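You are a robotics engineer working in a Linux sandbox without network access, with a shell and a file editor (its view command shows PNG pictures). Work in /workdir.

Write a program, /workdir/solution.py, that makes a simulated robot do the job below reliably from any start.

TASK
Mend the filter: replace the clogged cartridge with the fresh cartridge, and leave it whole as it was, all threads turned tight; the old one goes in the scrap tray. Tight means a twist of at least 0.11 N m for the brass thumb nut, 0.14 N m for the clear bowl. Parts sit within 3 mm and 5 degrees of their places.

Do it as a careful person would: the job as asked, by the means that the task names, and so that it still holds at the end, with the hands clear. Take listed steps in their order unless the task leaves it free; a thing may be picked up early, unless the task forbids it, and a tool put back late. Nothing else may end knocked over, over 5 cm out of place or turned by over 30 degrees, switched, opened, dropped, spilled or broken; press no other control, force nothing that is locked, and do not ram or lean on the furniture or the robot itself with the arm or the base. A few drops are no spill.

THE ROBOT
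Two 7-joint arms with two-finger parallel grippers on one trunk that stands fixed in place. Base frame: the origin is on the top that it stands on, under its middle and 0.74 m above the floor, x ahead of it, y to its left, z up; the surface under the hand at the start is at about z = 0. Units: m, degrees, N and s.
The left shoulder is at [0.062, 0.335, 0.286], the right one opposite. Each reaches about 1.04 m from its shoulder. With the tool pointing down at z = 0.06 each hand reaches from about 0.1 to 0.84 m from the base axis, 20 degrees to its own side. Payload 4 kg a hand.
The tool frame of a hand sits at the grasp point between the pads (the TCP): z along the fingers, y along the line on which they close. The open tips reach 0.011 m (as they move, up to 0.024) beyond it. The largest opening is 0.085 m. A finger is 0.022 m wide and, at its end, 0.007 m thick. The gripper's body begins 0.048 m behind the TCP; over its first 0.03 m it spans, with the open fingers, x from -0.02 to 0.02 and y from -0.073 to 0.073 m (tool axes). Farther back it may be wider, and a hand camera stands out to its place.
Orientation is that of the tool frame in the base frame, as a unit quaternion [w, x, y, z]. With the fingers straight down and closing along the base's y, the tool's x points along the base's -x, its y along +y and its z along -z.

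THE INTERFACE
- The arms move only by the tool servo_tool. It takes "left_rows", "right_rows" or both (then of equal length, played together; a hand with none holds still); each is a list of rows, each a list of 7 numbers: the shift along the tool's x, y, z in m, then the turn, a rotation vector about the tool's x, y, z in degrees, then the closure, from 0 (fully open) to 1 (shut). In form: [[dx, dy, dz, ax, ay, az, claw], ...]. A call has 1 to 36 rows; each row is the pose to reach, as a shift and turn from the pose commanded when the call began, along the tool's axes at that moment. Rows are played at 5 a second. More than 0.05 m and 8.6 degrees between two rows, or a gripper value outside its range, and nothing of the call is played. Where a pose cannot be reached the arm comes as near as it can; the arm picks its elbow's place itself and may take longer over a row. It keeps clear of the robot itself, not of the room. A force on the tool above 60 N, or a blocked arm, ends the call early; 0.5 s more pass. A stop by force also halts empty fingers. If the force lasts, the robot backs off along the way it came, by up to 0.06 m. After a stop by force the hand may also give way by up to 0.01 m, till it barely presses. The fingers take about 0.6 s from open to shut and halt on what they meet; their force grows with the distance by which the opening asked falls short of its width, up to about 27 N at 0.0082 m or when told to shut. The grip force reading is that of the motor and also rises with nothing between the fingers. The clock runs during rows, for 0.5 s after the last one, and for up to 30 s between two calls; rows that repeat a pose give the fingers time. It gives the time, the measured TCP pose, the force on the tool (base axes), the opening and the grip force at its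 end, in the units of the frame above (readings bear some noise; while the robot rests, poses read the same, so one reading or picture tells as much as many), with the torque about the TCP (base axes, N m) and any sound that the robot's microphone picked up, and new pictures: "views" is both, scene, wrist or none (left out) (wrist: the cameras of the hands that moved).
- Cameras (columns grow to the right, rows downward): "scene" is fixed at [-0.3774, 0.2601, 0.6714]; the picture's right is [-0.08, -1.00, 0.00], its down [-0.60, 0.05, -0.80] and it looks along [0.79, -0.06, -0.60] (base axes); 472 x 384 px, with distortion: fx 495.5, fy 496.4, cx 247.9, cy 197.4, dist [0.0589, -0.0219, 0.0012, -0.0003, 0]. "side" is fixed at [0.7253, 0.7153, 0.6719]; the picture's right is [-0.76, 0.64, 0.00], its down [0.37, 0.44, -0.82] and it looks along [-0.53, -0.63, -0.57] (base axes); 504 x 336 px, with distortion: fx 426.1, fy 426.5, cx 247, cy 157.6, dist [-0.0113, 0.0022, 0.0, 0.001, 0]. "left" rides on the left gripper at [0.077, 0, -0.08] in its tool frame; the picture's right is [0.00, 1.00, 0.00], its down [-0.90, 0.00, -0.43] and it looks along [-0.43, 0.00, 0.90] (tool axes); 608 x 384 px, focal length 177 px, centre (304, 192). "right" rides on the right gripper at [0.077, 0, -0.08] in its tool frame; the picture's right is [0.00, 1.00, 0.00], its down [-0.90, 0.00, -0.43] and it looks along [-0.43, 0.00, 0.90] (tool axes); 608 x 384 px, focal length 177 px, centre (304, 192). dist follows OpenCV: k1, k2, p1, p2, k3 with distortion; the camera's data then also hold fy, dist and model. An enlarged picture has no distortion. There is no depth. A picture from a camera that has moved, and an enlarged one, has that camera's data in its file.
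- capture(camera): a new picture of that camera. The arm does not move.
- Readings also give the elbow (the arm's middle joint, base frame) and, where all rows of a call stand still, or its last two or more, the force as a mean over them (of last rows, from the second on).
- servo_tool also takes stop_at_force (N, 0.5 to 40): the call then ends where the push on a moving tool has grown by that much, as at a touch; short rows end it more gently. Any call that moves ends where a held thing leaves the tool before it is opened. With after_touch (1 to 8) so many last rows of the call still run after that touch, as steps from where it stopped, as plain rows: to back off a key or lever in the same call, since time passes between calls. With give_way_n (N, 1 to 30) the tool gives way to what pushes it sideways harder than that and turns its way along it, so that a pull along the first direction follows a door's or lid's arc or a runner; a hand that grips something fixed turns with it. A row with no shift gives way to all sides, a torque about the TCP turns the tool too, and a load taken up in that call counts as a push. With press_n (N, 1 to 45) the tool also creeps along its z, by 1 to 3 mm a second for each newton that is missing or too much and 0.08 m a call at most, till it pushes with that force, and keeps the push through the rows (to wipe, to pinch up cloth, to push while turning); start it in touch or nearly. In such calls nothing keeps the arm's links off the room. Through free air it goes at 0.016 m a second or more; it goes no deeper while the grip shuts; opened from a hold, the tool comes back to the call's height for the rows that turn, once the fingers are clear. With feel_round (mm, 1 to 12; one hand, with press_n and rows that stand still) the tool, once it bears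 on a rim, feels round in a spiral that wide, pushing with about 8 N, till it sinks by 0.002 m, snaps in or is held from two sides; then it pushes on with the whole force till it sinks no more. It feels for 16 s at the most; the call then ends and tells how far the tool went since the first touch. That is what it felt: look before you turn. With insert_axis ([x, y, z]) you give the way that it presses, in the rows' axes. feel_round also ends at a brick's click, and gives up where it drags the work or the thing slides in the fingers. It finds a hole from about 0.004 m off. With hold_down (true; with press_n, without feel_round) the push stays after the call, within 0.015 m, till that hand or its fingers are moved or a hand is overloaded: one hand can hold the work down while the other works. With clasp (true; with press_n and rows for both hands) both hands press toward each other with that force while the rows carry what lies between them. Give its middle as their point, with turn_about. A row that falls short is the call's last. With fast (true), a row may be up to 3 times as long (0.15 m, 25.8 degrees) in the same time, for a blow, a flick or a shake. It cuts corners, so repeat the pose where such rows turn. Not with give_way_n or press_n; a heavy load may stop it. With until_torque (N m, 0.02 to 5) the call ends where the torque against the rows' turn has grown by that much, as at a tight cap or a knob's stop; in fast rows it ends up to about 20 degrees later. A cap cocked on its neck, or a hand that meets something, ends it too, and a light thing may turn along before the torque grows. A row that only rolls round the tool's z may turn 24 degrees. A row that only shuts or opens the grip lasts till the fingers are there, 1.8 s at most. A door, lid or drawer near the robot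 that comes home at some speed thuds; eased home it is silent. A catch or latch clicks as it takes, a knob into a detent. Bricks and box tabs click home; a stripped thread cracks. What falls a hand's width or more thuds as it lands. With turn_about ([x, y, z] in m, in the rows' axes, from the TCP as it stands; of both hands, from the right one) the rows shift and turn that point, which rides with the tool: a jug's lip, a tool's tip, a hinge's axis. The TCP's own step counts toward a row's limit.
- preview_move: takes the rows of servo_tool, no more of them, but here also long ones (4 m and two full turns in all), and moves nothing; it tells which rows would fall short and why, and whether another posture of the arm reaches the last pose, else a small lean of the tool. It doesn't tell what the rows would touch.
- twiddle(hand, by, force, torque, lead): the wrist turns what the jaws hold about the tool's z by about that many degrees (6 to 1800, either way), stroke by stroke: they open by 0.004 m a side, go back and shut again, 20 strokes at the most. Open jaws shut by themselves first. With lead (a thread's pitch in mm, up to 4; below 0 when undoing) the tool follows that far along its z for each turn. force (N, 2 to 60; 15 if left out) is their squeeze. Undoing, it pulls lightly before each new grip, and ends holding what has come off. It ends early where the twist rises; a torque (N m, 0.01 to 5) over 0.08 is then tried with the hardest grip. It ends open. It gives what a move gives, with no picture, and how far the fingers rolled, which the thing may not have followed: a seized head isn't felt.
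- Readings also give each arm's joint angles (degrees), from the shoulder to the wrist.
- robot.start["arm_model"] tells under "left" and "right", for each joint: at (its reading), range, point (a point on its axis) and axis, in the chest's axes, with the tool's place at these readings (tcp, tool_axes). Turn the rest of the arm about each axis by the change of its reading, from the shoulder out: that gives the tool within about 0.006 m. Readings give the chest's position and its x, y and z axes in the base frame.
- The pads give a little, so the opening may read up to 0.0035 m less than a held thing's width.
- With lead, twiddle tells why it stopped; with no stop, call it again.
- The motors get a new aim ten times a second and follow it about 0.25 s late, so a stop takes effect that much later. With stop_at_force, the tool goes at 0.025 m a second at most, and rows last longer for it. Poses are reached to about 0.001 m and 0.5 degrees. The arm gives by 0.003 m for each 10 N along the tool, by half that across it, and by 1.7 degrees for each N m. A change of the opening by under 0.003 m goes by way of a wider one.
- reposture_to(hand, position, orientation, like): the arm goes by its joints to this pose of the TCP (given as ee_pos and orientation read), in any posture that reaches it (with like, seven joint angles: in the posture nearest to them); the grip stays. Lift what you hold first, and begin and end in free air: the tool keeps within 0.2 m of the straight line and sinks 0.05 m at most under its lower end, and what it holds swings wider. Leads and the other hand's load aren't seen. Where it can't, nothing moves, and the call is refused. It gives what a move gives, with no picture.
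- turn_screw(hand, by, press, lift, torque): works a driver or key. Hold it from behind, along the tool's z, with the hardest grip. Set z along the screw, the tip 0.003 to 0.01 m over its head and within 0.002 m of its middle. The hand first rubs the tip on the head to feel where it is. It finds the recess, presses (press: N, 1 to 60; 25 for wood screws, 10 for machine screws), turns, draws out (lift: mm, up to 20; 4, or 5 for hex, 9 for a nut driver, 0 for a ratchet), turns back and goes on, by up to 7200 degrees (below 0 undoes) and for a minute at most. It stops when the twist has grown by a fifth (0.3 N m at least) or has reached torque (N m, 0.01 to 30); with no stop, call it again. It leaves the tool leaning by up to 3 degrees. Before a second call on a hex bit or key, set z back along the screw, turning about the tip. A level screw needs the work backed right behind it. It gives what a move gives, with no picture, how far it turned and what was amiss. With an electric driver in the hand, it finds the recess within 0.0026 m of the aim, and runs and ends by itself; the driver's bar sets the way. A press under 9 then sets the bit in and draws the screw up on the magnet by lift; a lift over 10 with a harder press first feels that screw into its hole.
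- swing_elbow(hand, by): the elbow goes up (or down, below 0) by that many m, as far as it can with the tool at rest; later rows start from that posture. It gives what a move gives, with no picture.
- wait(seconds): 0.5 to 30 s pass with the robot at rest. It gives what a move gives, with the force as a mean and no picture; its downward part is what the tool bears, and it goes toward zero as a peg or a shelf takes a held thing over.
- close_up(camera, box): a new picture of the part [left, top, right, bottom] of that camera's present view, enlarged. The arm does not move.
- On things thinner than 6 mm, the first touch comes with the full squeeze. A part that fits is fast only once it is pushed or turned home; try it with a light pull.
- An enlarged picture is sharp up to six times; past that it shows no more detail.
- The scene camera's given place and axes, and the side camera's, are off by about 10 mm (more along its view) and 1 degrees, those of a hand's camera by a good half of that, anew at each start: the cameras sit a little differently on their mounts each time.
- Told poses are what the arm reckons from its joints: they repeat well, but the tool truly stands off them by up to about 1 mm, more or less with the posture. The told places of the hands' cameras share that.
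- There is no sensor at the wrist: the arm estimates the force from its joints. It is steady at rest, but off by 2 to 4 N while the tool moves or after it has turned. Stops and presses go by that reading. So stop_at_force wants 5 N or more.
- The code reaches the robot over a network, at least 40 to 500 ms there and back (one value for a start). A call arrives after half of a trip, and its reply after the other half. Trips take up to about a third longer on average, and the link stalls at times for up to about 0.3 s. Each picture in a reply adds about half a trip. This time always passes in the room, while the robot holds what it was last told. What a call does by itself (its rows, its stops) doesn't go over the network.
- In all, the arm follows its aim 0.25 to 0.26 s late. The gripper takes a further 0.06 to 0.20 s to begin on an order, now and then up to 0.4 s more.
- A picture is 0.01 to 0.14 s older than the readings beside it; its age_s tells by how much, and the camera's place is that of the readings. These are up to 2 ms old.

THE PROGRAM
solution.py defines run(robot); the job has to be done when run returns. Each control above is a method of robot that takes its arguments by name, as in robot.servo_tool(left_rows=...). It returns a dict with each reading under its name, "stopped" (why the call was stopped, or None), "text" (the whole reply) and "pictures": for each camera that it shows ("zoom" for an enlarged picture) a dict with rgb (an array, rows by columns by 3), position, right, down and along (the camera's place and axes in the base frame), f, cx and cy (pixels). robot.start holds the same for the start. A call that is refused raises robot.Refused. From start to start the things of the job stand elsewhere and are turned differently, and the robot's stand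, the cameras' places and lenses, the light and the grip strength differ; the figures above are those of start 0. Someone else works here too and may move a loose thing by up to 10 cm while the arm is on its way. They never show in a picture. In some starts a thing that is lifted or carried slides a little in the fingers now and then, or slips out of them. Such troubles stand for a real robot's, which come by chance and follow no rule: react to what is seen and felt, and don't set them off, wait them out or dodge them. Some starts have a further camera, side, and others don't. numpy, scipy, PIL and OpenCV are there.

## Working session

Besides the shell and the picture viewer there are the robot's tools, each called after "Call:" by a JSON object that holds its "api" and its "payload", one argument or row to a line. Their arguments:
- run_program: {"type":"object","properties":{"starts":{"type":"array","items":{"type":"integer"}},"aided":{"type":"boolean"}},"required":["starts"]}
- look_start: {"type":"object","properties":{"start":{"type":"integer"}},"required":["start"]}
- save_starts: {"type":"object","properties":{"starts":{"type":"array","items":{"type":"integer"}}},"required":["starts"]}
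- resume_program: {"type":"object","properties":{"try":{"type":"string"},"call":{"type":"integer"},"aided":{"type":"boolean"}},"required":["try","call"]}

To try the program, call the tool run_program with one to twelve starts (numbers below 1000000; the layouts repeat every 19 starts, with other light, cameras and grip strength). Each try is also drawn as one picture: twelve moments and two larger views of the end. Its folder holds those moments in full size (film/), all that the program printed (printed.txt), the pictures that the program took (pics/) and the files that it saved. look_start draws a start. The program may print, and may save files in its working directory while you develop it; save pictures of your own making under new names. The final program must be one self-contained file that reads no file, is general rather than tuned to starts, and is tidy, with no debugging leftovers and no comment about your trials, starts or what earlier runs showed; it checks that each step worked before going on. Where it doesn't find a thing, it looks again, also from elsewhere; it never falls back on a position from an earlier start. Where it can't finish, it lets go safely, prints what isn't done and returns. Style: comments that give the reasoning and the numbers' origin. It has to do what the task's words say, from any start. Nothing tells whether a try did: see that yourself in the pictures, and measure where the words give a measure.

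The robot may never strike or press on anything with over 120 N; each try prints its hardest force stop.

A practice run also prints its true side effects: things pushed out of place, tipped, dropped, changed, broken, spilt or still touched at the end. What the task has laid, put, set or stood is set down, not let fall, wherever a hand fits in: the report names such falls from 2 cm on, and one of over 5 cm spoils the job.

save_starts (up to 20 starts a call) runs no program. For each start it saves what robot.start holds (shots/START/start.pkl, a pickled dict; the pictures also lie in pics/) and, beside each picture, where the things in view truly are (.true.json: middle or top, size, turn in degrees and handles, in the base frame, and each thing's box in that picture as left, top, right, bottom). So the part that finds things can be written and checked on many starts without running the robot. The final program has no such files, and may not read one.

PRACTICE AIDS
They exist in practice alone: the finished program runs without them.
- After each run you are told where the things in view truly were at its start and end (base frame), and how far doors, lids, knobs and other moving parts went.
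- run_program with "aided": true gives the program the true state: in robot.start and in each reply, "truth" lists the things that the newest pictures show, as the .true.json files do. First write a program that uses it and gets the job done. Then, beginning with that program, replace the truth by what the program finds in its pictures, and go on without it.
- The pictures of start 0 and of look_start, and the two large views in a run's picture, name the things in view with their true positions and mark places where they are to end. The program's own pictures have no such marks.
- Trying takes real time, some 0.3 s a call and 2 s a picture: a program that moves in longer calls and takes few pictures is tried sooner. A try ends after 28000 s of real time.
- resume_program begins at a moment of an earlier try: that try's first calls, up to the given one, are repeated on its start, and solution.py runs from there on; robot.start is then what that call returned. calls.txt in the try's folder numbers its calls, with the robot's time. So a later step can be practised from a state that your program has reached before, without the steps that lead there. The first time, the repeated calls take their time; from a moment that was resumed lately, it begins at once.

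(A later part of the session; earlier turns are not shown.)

```bash
cd /workdir; cat runs/013_start0/printed.txt runs/013_start2/printed.txt | grep -v '^ *$'; sed 's/work>persist>//; s/<lambda>>handle>//' runs/013_start0/log.txt | cut -c1-250 | head -150
```

```text
The filter is mended: fresh cartridge in, nut and bowl tight, old cartridge in the tray.
screw the brass thumb nut tight: it is no longer where it was
The filter is mended: fresh cartridge in, nut and bowl tight, old cartridge in the tray.
1 park_idle_arm>rise>move 3  t=1.2 p=[0.4312, 0.4545, 0.4503] hd=-180 tilt=0.3 F=[-0.6, 0.3, -0.6] o=0.0852 gf=0.1 q=[20, 14, 55, 69, -12, 102, -149] el=[0.16, 0.3, 0.69] 
2 park_idle_arm>move 8  t=3.5 p=[0.2297, 0.5001, 0.5004] hd=-180 tilt=0.4 F=[0.8, 0.3, -0.9] o=0.0852 gf=0.0 q=[22, -16, 45, 79, 12, 111, -154] el=[-0.04, 0.38, 0.69] 
3 survey>rise>move 1  t=4.3 p=[0.3761, 0.007, 0.3797] hd=-180 tilt=0.1 F=[-0.5, -0.7, -0.1] o=0.0852 gf=0.1 q=[48, 20, 2, 68, -1, 92, 134] el=[0.16, -0.22, 0.68] 
4 survey>move 3  t=5.6 p=[0.2991, 0.0005, 0.3802] hd=-176 tilt=9.8 F=[0.1, 0.2, 1.1] o=0.0852 gf=0.0 q=[47, 18, -2, 72, -6, 97, 134] el=[0.15, -0.24, 0.69] 
5 survey>picture capture  taken
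6 survey>move 12  t=8.8 p=[0.2509, 0.1003, 0.3806] hd=106 tilt=9.9 F=[1.9, -2.5, 3.8] o=0.0852 gf=0.1 q=[67, 16, 8, 75, -10, 83, 48] el=[0.11, -0.22, 0.69] 
7 survey>picture capture  taken
8 survey>move 15  t=12.7 p=[0.2994, -0.0003, 0.3789] hd=4 tilt=10.0 F=[2.8, 2.3, 4.4] o=0.0852 gf=0.0 q=[80, 8, 24, 86, 5, 81, -54] el=[0.08, -0.27, 0.7] 
9 survey>picture capture  taken
10 survey>move 11  t=15.8 p=[0.2205, -0.0209, 0.3806] hd=-72 tilt=10.0 F=[5.5, 1.4, 2.5] o=0.0852 gf=0.2 q=[90, 10, 27, 84, 3, 94, -135] el=[0.07, -0.25, 0.7] 
11 survey>picture capture  taken
12 survey>move 4  t=17.9 p=[0.224, 0.0742, 0.3393] hd=-67 tilt=0.5 F=[2.6, 1.3, 3.3] o=0.0852 gf=0.0 q=[87, 18, 28, 80, -8, 84, -127] el=[0.07, -0.2, 0.68] 
13 survey>close_up close_up  
   FIT survey brass thumb nut 0.49 at [0.222 0.07  0.106] ax [0. 0. 1.] moved [-2.5 -3.5  0. ] ERR [-1. -4.  0.] tilt 0
14 survey>move 3  t=19.5 p=[0.1789, 0.0536, 0.3003] hd=-67 tilt=0.3 F=[1.5, 1.5, 5.2] o=0.0852 gf=0.1 q=[92, 14, 26, 93, -6, 74, -133] el=[0.06, -0.23, 0.69] 
15 survey>picture capture  taken
16 survey>close_up close_up  
17 survey>move 5  t=21.7 p=[0.2241, 0.0739, 0.159] hd=-67 tilt=0.2 F=[2.9, 0.7, 5.3] o=0.0852 gf=0.0 q=[84, 28, 23, 102, -13, 53, -122] el=[0.09, -0.14, 0.66] 
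18 survey>picture capture  taken
19 survey>close_up close_up  
20 survey>move 13  t=25.4 p=[0.2127, 0.0248, 0.1611] hd=23 tilt=0.3 F=[3.1, 3.0, 3.5] o=0.0852 gf=0.0 q=[68, 21, 2, 111, -1, 48, -43] el=[0.12, -0.19, 0.68] 
21 survey>picture capture  taken
22 survey>close_up close_up  
23 survey>move 4  t=27.4 p=[0.2244, 0.0741, 0.2599] hd=23 tilt=0.2 F=[4.2, 1.0, 2.7] o=0.0852 gf=0.0 q=[69, 20, 2, 91, -1, 69, -44] el=[0.12, -0.2, 0.68] 
24 survey>picture capture  taken
25 survey>close_up close_up  
26 survey>move 13  t=31.1 p=[0.2249, 0.074, 0.1595] hd=113 tilt=0.1 F=[0.5, -1.1, 4.7] o=0.0852 gf=0.1 q=[56, 28, -17, 101, 10, 53, 36] el=[0.17, -0.17, 0.66] 
27 survey>picture capture  taken
28 survey>close_up close_up  
29 survey>move 3  t=32.8 p=[0.1893, 0.0258, 0.1997] hd=113 tilt=0.2 F=[2.4, 0.6, 3.1] o=0.0852 gf=0.0 q=[55, 18, -19, 108, 7, 55, 36] el=[0.14, -0.23, 0.69] 
30 survey>picture capture  taken
31 survey>close_up close_up  
32 survey>move 13  t=36.5 p=[0.2245, 0.0736, 0.2803] hd=-157 tilt=0.1 F=[-2.5, -2.5, -1.2] o=0.0852 gf=0.1 q=[40, 24, -40, 88, 16, 74, 120] el=[0.19, -0.23, 0.67] 
33 survey>picture capture  taken
34 survey>close_up close_up  
35 survey>move 5  t=38.6 p=[0.2242, 0.0737, 0.16] hd=-157 tilt=0.1 F=[0.3, 0.3, 2.0] o=0.0852 gf=0.1 q=[44, 31, -35, 100, 22, 55, 115] el=[0.22, -0.19, 0.65] 
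36 survey>picture capture  taken
37 survey>close_up close_up  
   FIT calibrate brass thumb nut 0.53 at [0.221 0.069 0.106] ax [0. 0. 1.] moved [-3.5 -4.5  0. ] ERR [-2. -5.  0.] tilt 0
   FIT calibrate brass thumb nut 0.30 at [0.2244 0.0669 0.106 ] ax [0. 0. 1.] moved [-0.1 -6.7  0. ] ERR [ 1.4 -7.1  0. ] tilt 0
   FIT calibrate brass thumb nut 0.29 at [0.229  0.0706 0.106 ] ax [0. 0. 1.] moved [ 4.5 -2.9  0. ] ERR [ 6.  -3.4  0. ] tilt 0
   FIT calibrate brass thumb nut 0.47 at [0.2275 0.0734 0.106 ] ax [0. 0. 1.] moved [ 2.9 -0.2  0. ] ERR [ 4.5 -0.6  0. ] tilt 0
   FIT calibrate brass thumb nut 0.29 at [0.2217 0.0805 0.106 ] ax [0. 0. 1.] moved [-2.8  6.9  0. ] ERR [-1.3  6.5  0. ] tilt 0
   FIT calibrate brass thumb nut 0.44 at [0.2205 0.0762 0.106 ] ax [0. 0. 1.] moved [-4.1  2.6  0. ] ERR [-2.5  2.2  0. ] tilt 0
   FIT calibrate brass thumb nut 0.60 at [0.2196 0.0744 0.106 ] ax [0. 0. 1.] moved [-4.9  0.8  0. ] ERR [-3.4  0.4  0. ] tilt 0
   FIT calibrate brass thumb nut 0.39 at [0.2172 0.0723 0.106 ] ax [0. 0. 1.] moved [-7.3 -1.3  0. ] ERR [-5.8 -1.7  0. ] tilt 0
   FIT calibrate brass thumb nut 0.59 at [0.2234 0.0738 0.106 ] ax [0. 0. 1.] moved [0.1 0.3 0. ] ERR [ 0.4 -0.2  0. ] tilt 0
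   FIT calibrate brass thumb nut 0.59 at [0.2222 0.0749 0.106 ] ax [0. 0. 1.] moved [-1.1  1.4  0. ] ERR [-0.8  0.9  0. ] tilt 0
   FIT calibrate brass thumb nut 0.53 at [0.2222 0.0736 0.106 ] ax [0. 0. 1.] moved [-1.1  0.1  0. ] ERR [-0.8 -0.4  0. ] tilt 0
   FIT calibrate brass thumb nut 0.58 at [0.2225 0.0734 0.106 ] ax [0. 0. 1.] moved [-0.7 -0.1  0. ] ERR [-0.5 -0.6  0. ] tilt 0
   FIT calibrate brass thumb nut 0.59 at [0.2234 0.0725 0.106 ] ax [0. 0. 1.] moved [ 0.1 -1.   0. ] ERR [ 0.4 -1.5  0. ] tilt 0
   FIT calibrate brass thumb nut 0.54 at [0.2239 0.0733 0.106 ] ax [0. 0. 1.] moved [ 0.7 -0.3  0. ] ERR [ 0.9 -0.7  0. ] tilt 0
   FIT calibrate brass thumb nut 0.66 at [0.2239 0.0741 0.106 ] ax [0. 0. 1.] moved [0.6 0.6 0. ] ERR [0.9 0.1 0. ] tilt 0
   FIT calibrate brass thumb nut 0.71 at [0.2243 0.0744 0.106 ] ax [0. 0. 1.] moved [1.  0.8 0. ] ERR [1.3 0.4 0. ] tilt 0
38 unscrew>over_filter>travel>move 18  t=47.9 p=[0.224, 0.0738, 0.1602] hd=80 tilt=0.3 F=[2.7, 0.6, 2.9] o=0.0852 gf=0.0 q=[65, 27, -4, 101, 2, 52, 11] el=[0.14, -0.16, 0.66] 
39 unscrew>over_filter>travel>move 2  t=48.9 p=[0.223, 0.0736, 0.1698] hd=68 tilt=0.1 F=[1.2, 1.3, 2.3] o=0.0852 gf=0.1 q=[67, 26, -1, 101, 1, 54, 0] el=[0.13, -0.16, 0.67] 
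40 unscrew>open_to 1  t=50.0 p=[0.2229, 0.0736, 0.1696] hd=68 tilt=0.1 F=[2.3, 1.2, 2.1] o=0.0712 gf=0.1 q=[67, 26, -1, 101, 1, 54, 0] el=[0.13, -0.16, 0.67] 
41 unscrew>spin 6  t=52.5 p=[0.2224, 0.0737, 0.1697] hd=-67 tilt=0.4 F=[3.1, 1.5, 4.5] o=0.0712 gf=0.1 q=[113, 43, 74, 102, -44, 70, -93] el=[-0.04, -0.06, 0.59] 
42 unscrew>creep>move 13 {'stop_at_force': 10} t=55.7 p=[0.2229, 0.0737, 0.1078] hd=-67 tilt=0.2 F=[-0.2, -0.1, 2.0] o=0.0712 gf=0.0 q=[108, 46, 65, 106, -48, 61, -90] el=[-0.02, -0.04, 0.58] 
43 unscrew>grip>open_to 1  t=57.3 p=[0.2224, 0.0735, 0.1082] hd=-67 tilt=0.3 F=[-3.0, -2.0, 0.5] o=0.0528 gf=26.3 q=[108, 46, 65, 106, -48, 61, -90] el=[-0.02, -0.04, 0.58] 
44 unscrew>spin 12  t=61.4 p=[0.2233, 0.074, 0.1109] hd=-157 tilt=0.2 F=[-6.6, -4.3, -3.5] o=0.0528 gf=25.5 q=[27, 56, -74, 104, 59, 69, 84] el=[0.37, -0.18, 0.53] 
45 unscrew>regrip>release>open_to 1  t=62.5 p=[0.2234, 0.074, 0.1109] hd=-157 tilt=0.2 F=[-4.9, -2.8, -3.1] o=0.0708 gf=0.1 q=[27, 56, -74, 103, 58, 69, 84] el=[0.37, -0.18, 0.53] 
46 unscrew>regrip>spin 12  t=66.9 p=[0.2234, 0.0739, 0.1105] hd=-67 tilt=0.2 F=[0.3, -2.1, -1.0] o=0.0708 gf=0.1 q=[107, 44, 63, 106, -46, 60, -92] el=[-0.02, -0.04, 0.58] 
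47 unscrew>regrip>grip>open_to 1  t=68.7 p=[0.2224, 0.0734, 0.1108] hd=-67 tilt=0.5 F=[-2.6, -0.6, -1.2] o=0.0528 gf=26.7 q=[107, 44, 63, 106, -46, 60, -91] el=[-0.02, -0.04, 0.58] 
48 unscrew>spin 12  t=72.9 p=[0.2231, 0.074, 0.1133] hd=-157 tilt=0.2 F=[-7.0, -2.9, -2.7] o=0.0528 gf=26.4 q=[28, 53, -70, 103, 55, 66, 86] el=[0.36, -0.18, 0.55] 
49 unscrew>regrip>release>open_to 1  t=73.9 p=[0.2233, 0.0738, 0.1125] hd=-157 tilt=0.5 F=[-5.3, -4.0, -3.3] o=0.0708 gf=0.1 q=[28, 53, -70, 103, 55, 66, 87] el=[0.36, -0.18, 0.54] 
50 unscrew>regrip>spin 12  t=78.2 p=[0.2232, 0.0741, 0.1128] hd=-68 tilt=0.2 F=[-0.6, -0.2, -1.1] o=0.0708 gf=0.0 q=[108, 45, 65, 106, -47, 61, -91] el=[-0.02, -0.04, 0.58] 
51 unscrew>regrip>grip>open_to 1  t=79.7 p=[0.2223, 0.0736, 0.1125] hd=-67 tilt=0.3 F=[-3.2, 0.6, -1.0] o=0.0528 gf=26.8 q=[108, 45, 64, 106, -47, 61, -91] el=[-0.02, -0.04, 0.58] 
52 unscrew>spin 12  t=84.0 p=[0.2235, 0.0743, 0.1148] hd=-157 tilt=0.3 F=[-2.9, -3.6, -4.4] o=0.0528 gf=26.4 q=[27, 55, -73, 103, 57, 69, 84] el=[0.37, -0.19, 0.53] 
53 unscrew>comes_off 1  t=84.9 p=[0.2237, 0.0734, 0.1189] hd=-157 tilt=0.3 F=[-5.6, -2.3, -5.0] o=0.0528 gf=26.4 q=[27, 54, -74, 103, 56, 69, 85] el=[0.37, -0.19, 0.53] 
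54 put_aside>plan_spot>choose>can_follow preview_move  every row is in reach
55 put_aside>travel>move 18  t=89.8 p=[0.1954, 0.1759, 0.1239] hd=114 tilt=0.3 F=[-1.2, -2.4, -2.1] o=0.0528 gf=26.4 q=[48, 49, -50, 85, 40, 65, 9] el=[0.28, -0.1, 0.56] 
56 put_aside>travel>move 5  t=91.4 p=[0.1804, 0.2148, 0.121] hd=80 tilt=0.5 F=[0.2, -1.4, -0.8] o=0.0528 gf=26.4 q=[56, 51, -41, 76, 34, 66, -21] el=[0.24, -0.07, 0.56] 
57 put_aside>check_hold>close_up close_up  
   FIT check_hold clear bowl 0.73 at [0.1805 0.2164 0.1016] ax [0.01 0.02 1.  ] moved [0.2 1.5 2.1] ERR [0.5 0.4 2.6] tilt 1
   FIT check_hold clear bowl 0.73 at [0.1805 0.2164 0.1017] ax [0.01 0.02 1.  ] moved [0.2 1.5 2.2] ERR [0.5 0.4 2.7] tilt 1
58 put_aside>touch_down 10 {'stop_at_force': 10} t=94.5 p=[0.1791, 0.2147, 0.0747] hd=80 tilt=0.4 F=[0.4, 1.6, -0.5] o=0.0528 gf=26.8 q=[58, 54, -39, 79, 36, 60, -23] el=[0.24, -0.05, 0.54] 
59 put_aside>touch_down 13 {'stop_at_force': 6} t=97.2 p=[0.18, 0.2147, 0.0625] hd=80 tilt=0.4 F=[-0.5, 0.2, 0.5] o=0.0528 gf=27.0 q=[58, 55, -38, 79, 36, 59, -23] el=[0.25, -0.05, 0.53] stopped in row 9 (right hand): TOUCH
60 put_aside>let_go>release>open_to 1  t=98.4 p=[0.18, 0.2147, 0.0625] hd=80 tilt=0.2 F=[-0.4, -1.0, -0.5] o=0.0708 gf=0.1 q=[58, 54, -38, 80, 36, 58, -24] el=[0.25, -0.05, 0.54] 
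61 put_aside>let_go>move 5  t=100.1 p=[0.1803, 0.2142, 0.1305] hd=80 tilt=0.3 F=[-0.3, 2.2, -1.9] o=0.0708 gf=0.1 q=[57, 49, -41, 76, 32, 66, -20] el=[0.24, -0.07, 0.56] 
62 put_aside>confirm>close_up close_up  
   FIT confirm clear bowl 0.44 at [0.1801 0.2158 0.0405] ax [0. 0. 1.] moved [-0.  1.  0.] ERR [ 0.1 -0.2 -0.5] tilt 0
63 unscrew>over_filter>travel>move 6  t=102.5 p=[0.222, 0.0739, 0.17] hd=68 tilt=0.1 F=[-1.9, 0.1, -1.3] o=0.0708 gf=0.1 q=[39, 33, -43, 100, 26, 58, -24] el=[0.24, -0.19, 0.64] 
64 unscrew>over_filter>raise_elbow swing_elbow {'by': 0.3} t=104.0 p=[0.2218, 0.0742, 0.1699] hd=68 tilt=0.3 F=[-1.3, 0.4, -0.2] o=0.0708 gf=0.1 q=[49, 29, -28, 100, 16, 56, -15] el=[0.2, -0.18, 0.66] right hand out of reach, approached as far as the
65 unscrew>open_to 1  t=105.1 p=[0.2222, 0.0741, 0.1699] hd=68 tilt=0.4 F=[0.1, 1.7, 0.4] o=0.044 gf=0.2 q=[49, 29, -28, 100, 16, 56, -15] el=[0.2, -0.18, 0.66] 
66 unscrew>spin 6  t=107.5 p=[0.222, 0.0743, 0.17] hd=-67 tilt=0.4 F=[-0.1, 2.2, 0.0] o=0.0436 gf=0.0 q=[113, 44, 76, 102, -45, 72, -92] el=[-0.05, -0.05, 0.58] 
67 unscrew>creep>move 10 {'stop_at_force': 10} t=110.2 p=[0.2235, 0.073, 0.1232] hd=-67 tilt=0.2 F=[-0.1, -0.2, 0.7] o=0.0436 gf=0.1 q=[109, 45, 68, 106, -47, 64, -90] el=[-0.03, -0.04, 0.58] 
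68 unscrew>settle>move 1  t=111.0 p=[0.2223, 0.0738, 0.1243] hd=-67 tilt=0.3 F=[0.6, -1.8, 0.3] o=0.044 gf=0.0 q=[109, 45, 68, 106, -47, 63, -90] el=[-0.03, -0.04, 0.58] 
69 unscrew>settle>move 1  t=111.8 p=[0.2236, 0.0742, 0.1248] hd=-67 tilt=0.4 F=[0.4, -1.5, -0.9] o=0.044 gf=0.0 q=[110, 45, 68, 106, -47, 63, -90] el=[-0.03, -0.04, 0.58] 
70 unscrew>settle>move 1  t=112.7 p=[0.223, 0.0731, 0.1234] hd=-67 tilt=0.4 F=[-0.5, 0.0, 0.4] o=0.0436 gf=0.1 q=[109, 45, 68, 106, -47, 64, -90] el=[-0.03, -0.04, 0.58] 
71 unscrew>grip>open_to 1  t=113.9 p=[0.2229, 0.0731, 0.1235] hd=-67 tilt=0.4 F=[-0.5, -0.3, 0.3] o=0.0256 gf=26.7 q=[109, 45, 68, 106, -47, 64, -90] el=[-0.03, -0.04, 0.58] 
72 unscrew>spin 12  t=118.2 p=[0.2226, 0.0735, 0.1243] hd=-156 tilt=0.0 F=[-7.1, 1.0, -2.6] o=0.0252 gf=26.7 q=[26, 55, -76, 103, 57, 71, 85] el=[0.37, -0.19, 0.53] 
73 unscrew>regrip>release>open_to 1  t=119.2 p=[0.223, 0.0732, 0.1243] hd=-157 tilt=0.1 F=[-5.8, -3.2, -3.4] o=0.0444 gf=0.0 q=[27, 55, -75, 102, 57, 71, 85] el=[0.37, -0.19, 0.53] 
74 unscrew>regrip>spin 12  t=123.5 p=[0.2224, 0.0733, 0.124] hd=-67 tilt=0.1 F=[-0.5, 0.5, -0.7] o=0.0444 gf=0.2 q=[108, 43, 64, 106, -45, 61, -93] el=[-0.02, -0.05, 0.59] 
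75 unscrew>regrip>settle>move 1  t=124.3 p=[0.224, 0.0731, 0.1246] hd=-67 tilt=0.2 F=[-0.1, 0.3, -0.1] o=0.0444 gf=0.1 q=[108, 43, 64, 105, -44, 62, -92] el=[-0.02, -0.05, 0.59] 
76 unscrew>regrip>settle>move 1  t=125.1 p=[0.2227, 0.0743, 0.1247] hd=-67 tilt=0.2 F=[2.4, -1.2, -0.1] o=0.0444 gf=0.0 q=[108, 43, 64, 105, -45, 62, -93] el=[-0.02, -0.05, 0.59] 
77 unscrew>regrip>grip>open_to 1  t=126.4 p=[0.2223, 0.074, 0.1257] hd=-67 tilt=0.4 F=[-1.0, -1.8, -1.4] o=0.0252 gf=26.5 q=[108, 43, 64, 105, -44, 62, -93] el=[-0.02, -0.05, 0.59] 
78 unscrew>spin 12  t=130.6 p=[0.2235, 0.0743, 0.1265] hd=-157 tilt=0.3 F=[-5.8, -4.6, -2.2] o=0.0252 gf=26.9 q=[27, 55, -76, 102, 57, 71, 84] el=[0.37, -0.19, 0.53] 
79 unscrew>regrip>release>open_to 1  t=131.8 p=[0.2224, 0.0744, 0.1255] hd=-157 tilt=0.3 F=[-4.2, -3.0, -2.8] o=0.0444 gf=0.0 q=[27, 55, -76, 103, 57, 71, 84] el=[0.37, -0.19, 0.53] 
80 unscrew>regrip>spin 12  t=136.0 p=[0.2222, 0.0741, 0.1258] hd=-67 tilt=0.1 F=[-0.1, 0.7, -0.4] o=0.0444 gf=0.0 q=[108, 43, 64, 105, -44, 61, -93] el=[-0.02, -0.05, 0.59] 
81 unscrew>regrip>settle>move 1  t=136.9 p=[0.2237, 0.0734, 0.1259] hd=-67 tilt=0.2 F=[-1.5, 0.2, 0.0] o=0.0444 gf=0.1 q=[108, 43, 64, 106, -44, 61, -93] el=[-0.02, -0.05, 0.59] 
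82 unscrew>regrip>settle>move 1  t=137.8 p=[0.2225, 0.0737, 0.125] hd=-67 tilt=0.5 F=[0.0, 0.0, 2.2] o=0.0444 gf=0.1 q=[108, 43, 64, 106, -45, 62, -93] el=[-0.02, -0.05, 0.59] 
83 unscrew>regrip>grip>open_to 1  t=139.0 p=[0.2224, 0.0736, 0.1251] hd=-67 tilt=0.6 F=[-1.0, -0.8, 1.9] o=0.0252 gf=26.6 q=[107, 43, 64, 105, -45, 62, -93] el=[-0.02, -0.05, 0.59] 
84 unscrew>spin 12  t=143.2 p=[0.2234, 0.0739, 0.126] hd=-157 tilt=0.2 F=[-9.0, -2.2, -2.7] o=0.0252 gf=27.1 q=[26, 56, -77, 102, 58, 73, 83] el=[0.38, -0.19, 0.52] 
85 unscrew>regrip>release>open_to 1  t=144.2 p=[0.2225, 0.0743, 0.1261] hd=-157 tilt=0.2 F=[-5.7, -2.4, -4.2] o=0.0444 gf=0.0 q=[26, 56, -77, 102, 58, 73, 83] el=[0.38, -0.19, 0.52] 
86 unscrew>regrip>spin 12  t=148.4 p=[0.2225, 0.0743, 0.126] hd=-67 tilt=0.2 F=[-1.3, -1.7, 0.3] o=0.0444 gf=0.0 q=[109, 44, 67, 105, -46, 63, -92] el=[-0.03, -0.04, 0.58] 
87 unscrew>regrip>settle>move 1  t=149.3 p=[0.223, 0.0741, 0.1266] hd=-67 tilt=0.2 F=[-1.4, -0.4, -0.1] o=0.0444 gf=0.1 q=[109, 44, 67, 105, -46, 63, -91] el=[-0.03, -0.04, 0.58] 
88 unscrew>regrip>grip>open_to 1  t=150.6 p=[0.2225, 0.0735, 0.1263] hd=-67 tilt=0.4 F=[-4.2, -0.8, -0.7] o=0.0252 gf=26.8 q=[109, 44, 67, 105, -46, 63, -91] el=[-0.03, -0.04, 0.58] 
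89 unscrew>spin 12  t=154.8 p=[0.2231, 0.0739, 0.1275] hd=-156 tilt=0.2 F=[-7.3, -1.0, -3.6] o=0.0252 gf=26.0 q=[26, 56, -78, 102, 59, 73, 84] el=[0.38, -0.19, 0.52] 
90 unscrew>regrip>release>open_to 1  t=155.8 p=[0.2232, 0.0729, 0.1278] hd=-156 tilt=0.2 F=[-4.7, -1.5, -1.9] o=0.0444 gf=0.1 q=[26, 56, -78, 103, 58, 73, 84] el=[0.38, -0.19, 0.52] 
91 unscrew>regrip>spin 12  t=160.0 p=[0.2228, 0.0734, 0.1273] hd=-68 tilt=0.3 F=[-0.4, -0.5, -0.2] o=0.0444 gf=0.0 q=[108, 43, 66, 106, -45, 62, -93] el=[-0.02, -0.05, 0.59] 
92 unscrew>regrip>grip>open_to 1  t=161.2 p=[0.2224, 0.073, 0.1271] hd=-67 tilt=0.2 F=[-1.0, -1.5, 1.2] o=0.0252 gf=27.0 q=[108, 43, 66, 106, -45, 62, -93] el=[-0.02, -0.05, 0.59] 
93 unscrew>spin 12  t=165.5 p=[0.2228, 0.0737, 0.1282] hd=-157 tilt=0.2 F=[-8.4, -2.9, -4.9] o=0.0252 gf=26.9 q=[27, 53, -74, 102, 55, 70, 86] el=[0.36, -0.19, 0.54] 
94 unscrew>regrip>release>open_to 1  t=166.6 p=[0.2236, 0.0733, 0.1277] hd=-157 tilt=0.3 F=[-4.9, -2.8, -3.9] o=0.0444 gf=0.0 q=[27, 53, -74, 102, 55, 69, 86] el=[0.36, -0.19, 0.54] 
95 unscrew>regrip>spin 12  t=170.8 p=[0.2232, 0.073, 0.1281] hd=-68 tilt=0.0 F=[-0.2, -0.7, 1.2] o=0.0444 gf=0.1 q=[110, 45, 68, 106, -47, 64, -91] el=[-0.03, -0.04, 0.58] 
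96 unscrew>regrip>grip>open_to 1  t=172.0 p=[0.2228, 0.0728, 0.1282] hd=-67 tilt=0.3 F=[-2.1, -1.6, 0.9] o=0.0252 gf=27.1 q=[110, 45, 68, 105, -47, 64, -91] el=[-0.03, -0.04, 0.58] 
97 unscrew>spin 12  t=176.4 p=[0.2228, 0.0739, 0.1293] hd=-157 tilt=0.2 F=[-8.1, -4.1, -1.3] o=0.0252 gf=26.6 q=[27, 53, -74, 102, 55, 70, 86] el=[0.36, -0.19, 0.54] 
98 unscrew>regrip>release>open_to 1  t=178.7 p=[0.2229, 0.074, 0.1294] hd=-157 tilt=0.1 F=[-3.4, -1.4, -2.9] o=0.0444 gf=0.1 q=[27, 53, -74, 102, 55, 70, 86] el=[0.36, -0.19, 0.54] 
99 unscrew>regrip>spin 12  t=182.9 p=[0.2229, 0.0737, 0.1293] hd=-68 tilt=0.2 F=[-0.9, -0.6, -0.6] o=0.0444 gf=0.1 q=[110, 45, 68, 106, -47, 64, -91] el=[-0.03, -0.04, 0.58] 
100 unscrew>regrip>settle>move 1  t=183.8 p=[0.2232, 0.0738, 0.1281] hd=-67 tilt=0.4 F=[-0.3, -1.5, -1.0] o=0.0444 gf=0.1 q=[109, 45, 68, 105, -46, 64, -91] el=[-0.03, -0.04, 0.58] 
101 unscrew>regrip>grip>open_to 1  t=185.0 p=[0.2223, 0.0733, 0.1279] hd=-67 tilt=0.5 F=[-3.1, -0.4, -0.7] o=0.0252 gf=26.6 q=[109, 45, 68, 105, -46, 64, -91] el=[-0.03, -0.04, 0.58] 
102 unscrew>spin 12  t=189.4 p=[0.223, 0.0741, 0.1294] hd=-157 tilt=0.2 F=[-9.0, -0.4, -1.1] o=0.0252 gf=26.7 q=[27, 54, -74, 102, 56, 70, 86] el=[0.37, -0.19, 0.54] 
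103 unscrew>regrip>release>open_to 1  t=190.6 p=[0.2238, 0.0734, 0.1288] hd=-157 tilt=0.2 F=[-4.2, -2.1, -2.6] o=0.0444 gf=0.0 q=[26, 54, -74, 102, 55, 70, 86] el=[0.36, -0.19, 0.54] 
104 unscrew>regrip>spin 12  t=194.8 p=[0.2236, 0.0731, 0.1291] hd=-67 tilt=0.1 F=[0.1, 0.0, 0.6] o=0.0444 gf=0.1 q=[109, 43, 66, 105, -45, 63, -92] el=[-0.02, -0.05, 0.59] 
105 unscrew>regrip>settle>move 1  t=195.7 p=[0.2227, 0.0744, 0.1287] hd=-67 tilt=0.3 F=[0.2, -0.9, 2.0] o=0.0444 gf=0.0 q=[109, 44, 66, 105, -45, 63, -92] el=[-0.03, -0.05, 0.59] 
106 unscrew>regrip>settle>move 1  t=196.6 p=[0.2236, 0.0727, 0.1293] hd=-67 tilt=0.3 F=[0.4, 0.5, 1.0] o=0.0444 gf=0.1 q=[108, 43, 66, 106, -45, 62, -92] el=[-0.02, -0.05, 0.59] 
107 unscrew>regrip>settle>move 1  t=197.4 p=[0.2227, 0.0743, 0.1299] hd=-67 tilt=0.3 F=[-0.5, -1.6, -0.1] o=0.0444 gf=0.0 q=[109, 44, 66, 105, -45, 63, -93] el=[-0.03, -0.05, 0.59] 
108 unscrew>regrip>grip>open_to 1  t=198.6 p=[0.2222, 0.0739, 0.1297] hd=-67 tilt=0.3 F=[-2.0, -1.3, 0.3] o=0.0252 gf=26.9 q=[109, 44, 66, 105, -45, 63, -93] el=[-0.03, -0.05, 0.59] 
109 unscrew>spin 12  t=202.8 p=[0.2233, 0.0741, 0.1309] hd=-157 tilt=0.3 F=[-3.0, -3.0, -2.0] o=0.0252 gf=27.4 q=[26, 57, -79, 102, 59, 74, 82] el=[0.38, -0.19, 0.52] 
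110 unscrew>regrip>release>open_to 1  t=204.1 p=[0.2224, 0.0743, 0.13] hd=-157 tilt=0.3 F=[-5.2, -1.7, -4.0] o=0.0444 gf=0.0 q=[26, 57, -79, 102, 59, 74, 82] el=[0.38, -0.19, 0.52] 
111 unscrew>regrip>spin 12  t=208.3 p=[0.2221, 0.0744, 0.1302] hd=-67 tilt=0.1 F=[-0.2, 0.9, 0.4] o=0.0444 gf=0.1 q=[110, 45, 69, 105, -47, 65, -91] el=[-0.04, -0.04, 0.58] 
112 unscrew>regrip>settle>move 1  t=209.2 p=[0.2237, 0.0731, 0.1298] hd=-67 tilt=0.2 F=[-1.5, 1.0, 0.5] o=0.0444 gf=0.0 q=[110, 45, 69, 105, -47, 65, -90] el=[-0.03, -0.04, 0.58] 
113 unscrew>regrip>settle>move 1  t=210.0 p=[0.2226, 0.0738, 0.13] hd=-67 tilt=0.2 F=[-0.2, 0.2, -0.1] o=0.0444 gf=0.0 q=[110, 45, 69, 105, -47, 65, -90] el=[-0.03, -0.04, 0.58] 
114 unscrew>regrip>grip>open_to 1  t=211.3 p=[0.2224, 0.0737, 0.1302] hd=-67 tilt=0.1 F=[-0.9, -0.5, 0.4] o=0.0252 gf=26.8 q=[110, 45, 69, 105, -47, 65, -90] el=[-0.03, -0.04, 0.58] 
115 unscrew>spin 12  t=215.4 p=[0.224, 0.0744, 0.1323] hd=-157 tilt=0.3 F=[-4.7, -4.0, -1.7] o=0.0252 gf=26.9 q=[25, 58, -80, 102, 59, 75, 83] el=[0.38, -0.19, 0.52] 
116 unscrew>comes_off 1  t=216.3 p=[0.2235, 0.0749, 0.1352] hd=-157 tilt=0.3 F=[-4.8, -2.6, -6.2] o=0.0252 gf=26.8 q=[26, 57, -80, 101, 58, 75, 83] el=[0.38, -0.19, 0.52] 
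117 put_aside>plan_spot>choose>can_follow preview_move  every row is in reach
118 put_aside>travel>move 18  t=221.4 p=[0.2784, 0.2681, 0.0918] hd=92 tilt=0.7 F=[-1.3, -2.2, -2.0] o=0.0252 gf=26.6 q=[52, 64, -50, 57, 46, 76, -2] el=[0.3, -0.04, 0.47] 
119 put_aside>travel>move 2  t=222.4 p=[0.2855, 0.2901, 0.0864] hd=80 tilt=0.7 F=[-1.1, -0.6, -0.7] o=0.0252 gf=26.9 q=[55, 67, -48, 47, 44, 79, -9] el=[0.29, -0.02, 0.45] 
120 put_aside>check_hold>close_up close_up  
   FIT check_hold brass thumb nut 0.73 at [0.2852 0.2914 0.0647] ax [ 0.01 -0.    1.  ] moved [-0.2  1.1 -3.5] ERR [ 0.2  0.4 -0.3] tilt 1
   FIT check_hold brass thumb nut 0.73 at [0.2852 0.2914 0.0647] ax [ 0.01 -0.    1.  ] moved [-0.2  1.1 -3.5] ERR [ 0.2  0.4 -0.3] tilt 1
121 put_aside>touch_down 9 {'stop_at_force': 10} t=225.7 p=[0.2853, 0.2885, 0.0406] hd=80 tilt=0.4 F=[0.5, -1.9, 0.9] o=0.0252 gf=26.5 q=[55, 70, -46, 50, 45, 74, -10] el=[0.29, -0.01, 0.43] 
122 put_aside>touch_down 12 {'stop_at_force': 6} t=228.4 p=[0.2851, 0.2895, 0.0294] hd=80 tilt=0.4 F=[0.3, 0.0, 0.1] o=0.0252 gf=26.8 q=[55, 71, -47, 51, 46, 73, -11] el=[0.29, -0.01, 0.43] stopped in row 10 (right hand): TOUCH
123 put_aside>let_go>release>open_to 1  t=229.8 p=[0.2849, 0.2884, 0.0294] hd=80 tilt=0.4 F=[1.2, 0.8, -1.4] o=0.0444 gf=0.1 q=[55, 71, -47, 51, 46, 73, -11] el=[0.29, -0.01, 0.43] 
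124 put_aside>let_go>move 4  t=231.3 p=[0.284, 0.289, 0.0774] hd=80 tilt=0.3 F=[-0.5, 0.4, -3.1] o=0.0444 gf=0.0 q=[55, 67, -47, 49, 44, 78, -10] el=[0.29, -0.02, 0.45] 
125 put_aside>confirm>close_up close_up  
   FIT confirm brass thumb nut 0.88 at [0.2853 0.2898 0.008 ] ax [0. 0. 1.] moved [-0.  -0.9  0. ] ERR [0.3 0.8 0. ] tilt 0
126 pick_up>plan_grasp>choose>can_follow preview_move  every row is in reach
127 pick_up>travel>move 10  t=235.1 p=[0.2249, 0.0734, 0.1768] hd=70 tilt=0.2 F=[-1.6, 1.2, -1.1] o=0.0444 gf=0.0 q=[32, 37, -56, 98, 34, 64, -29] el=[0.27, -0.2, 0.62] 
```

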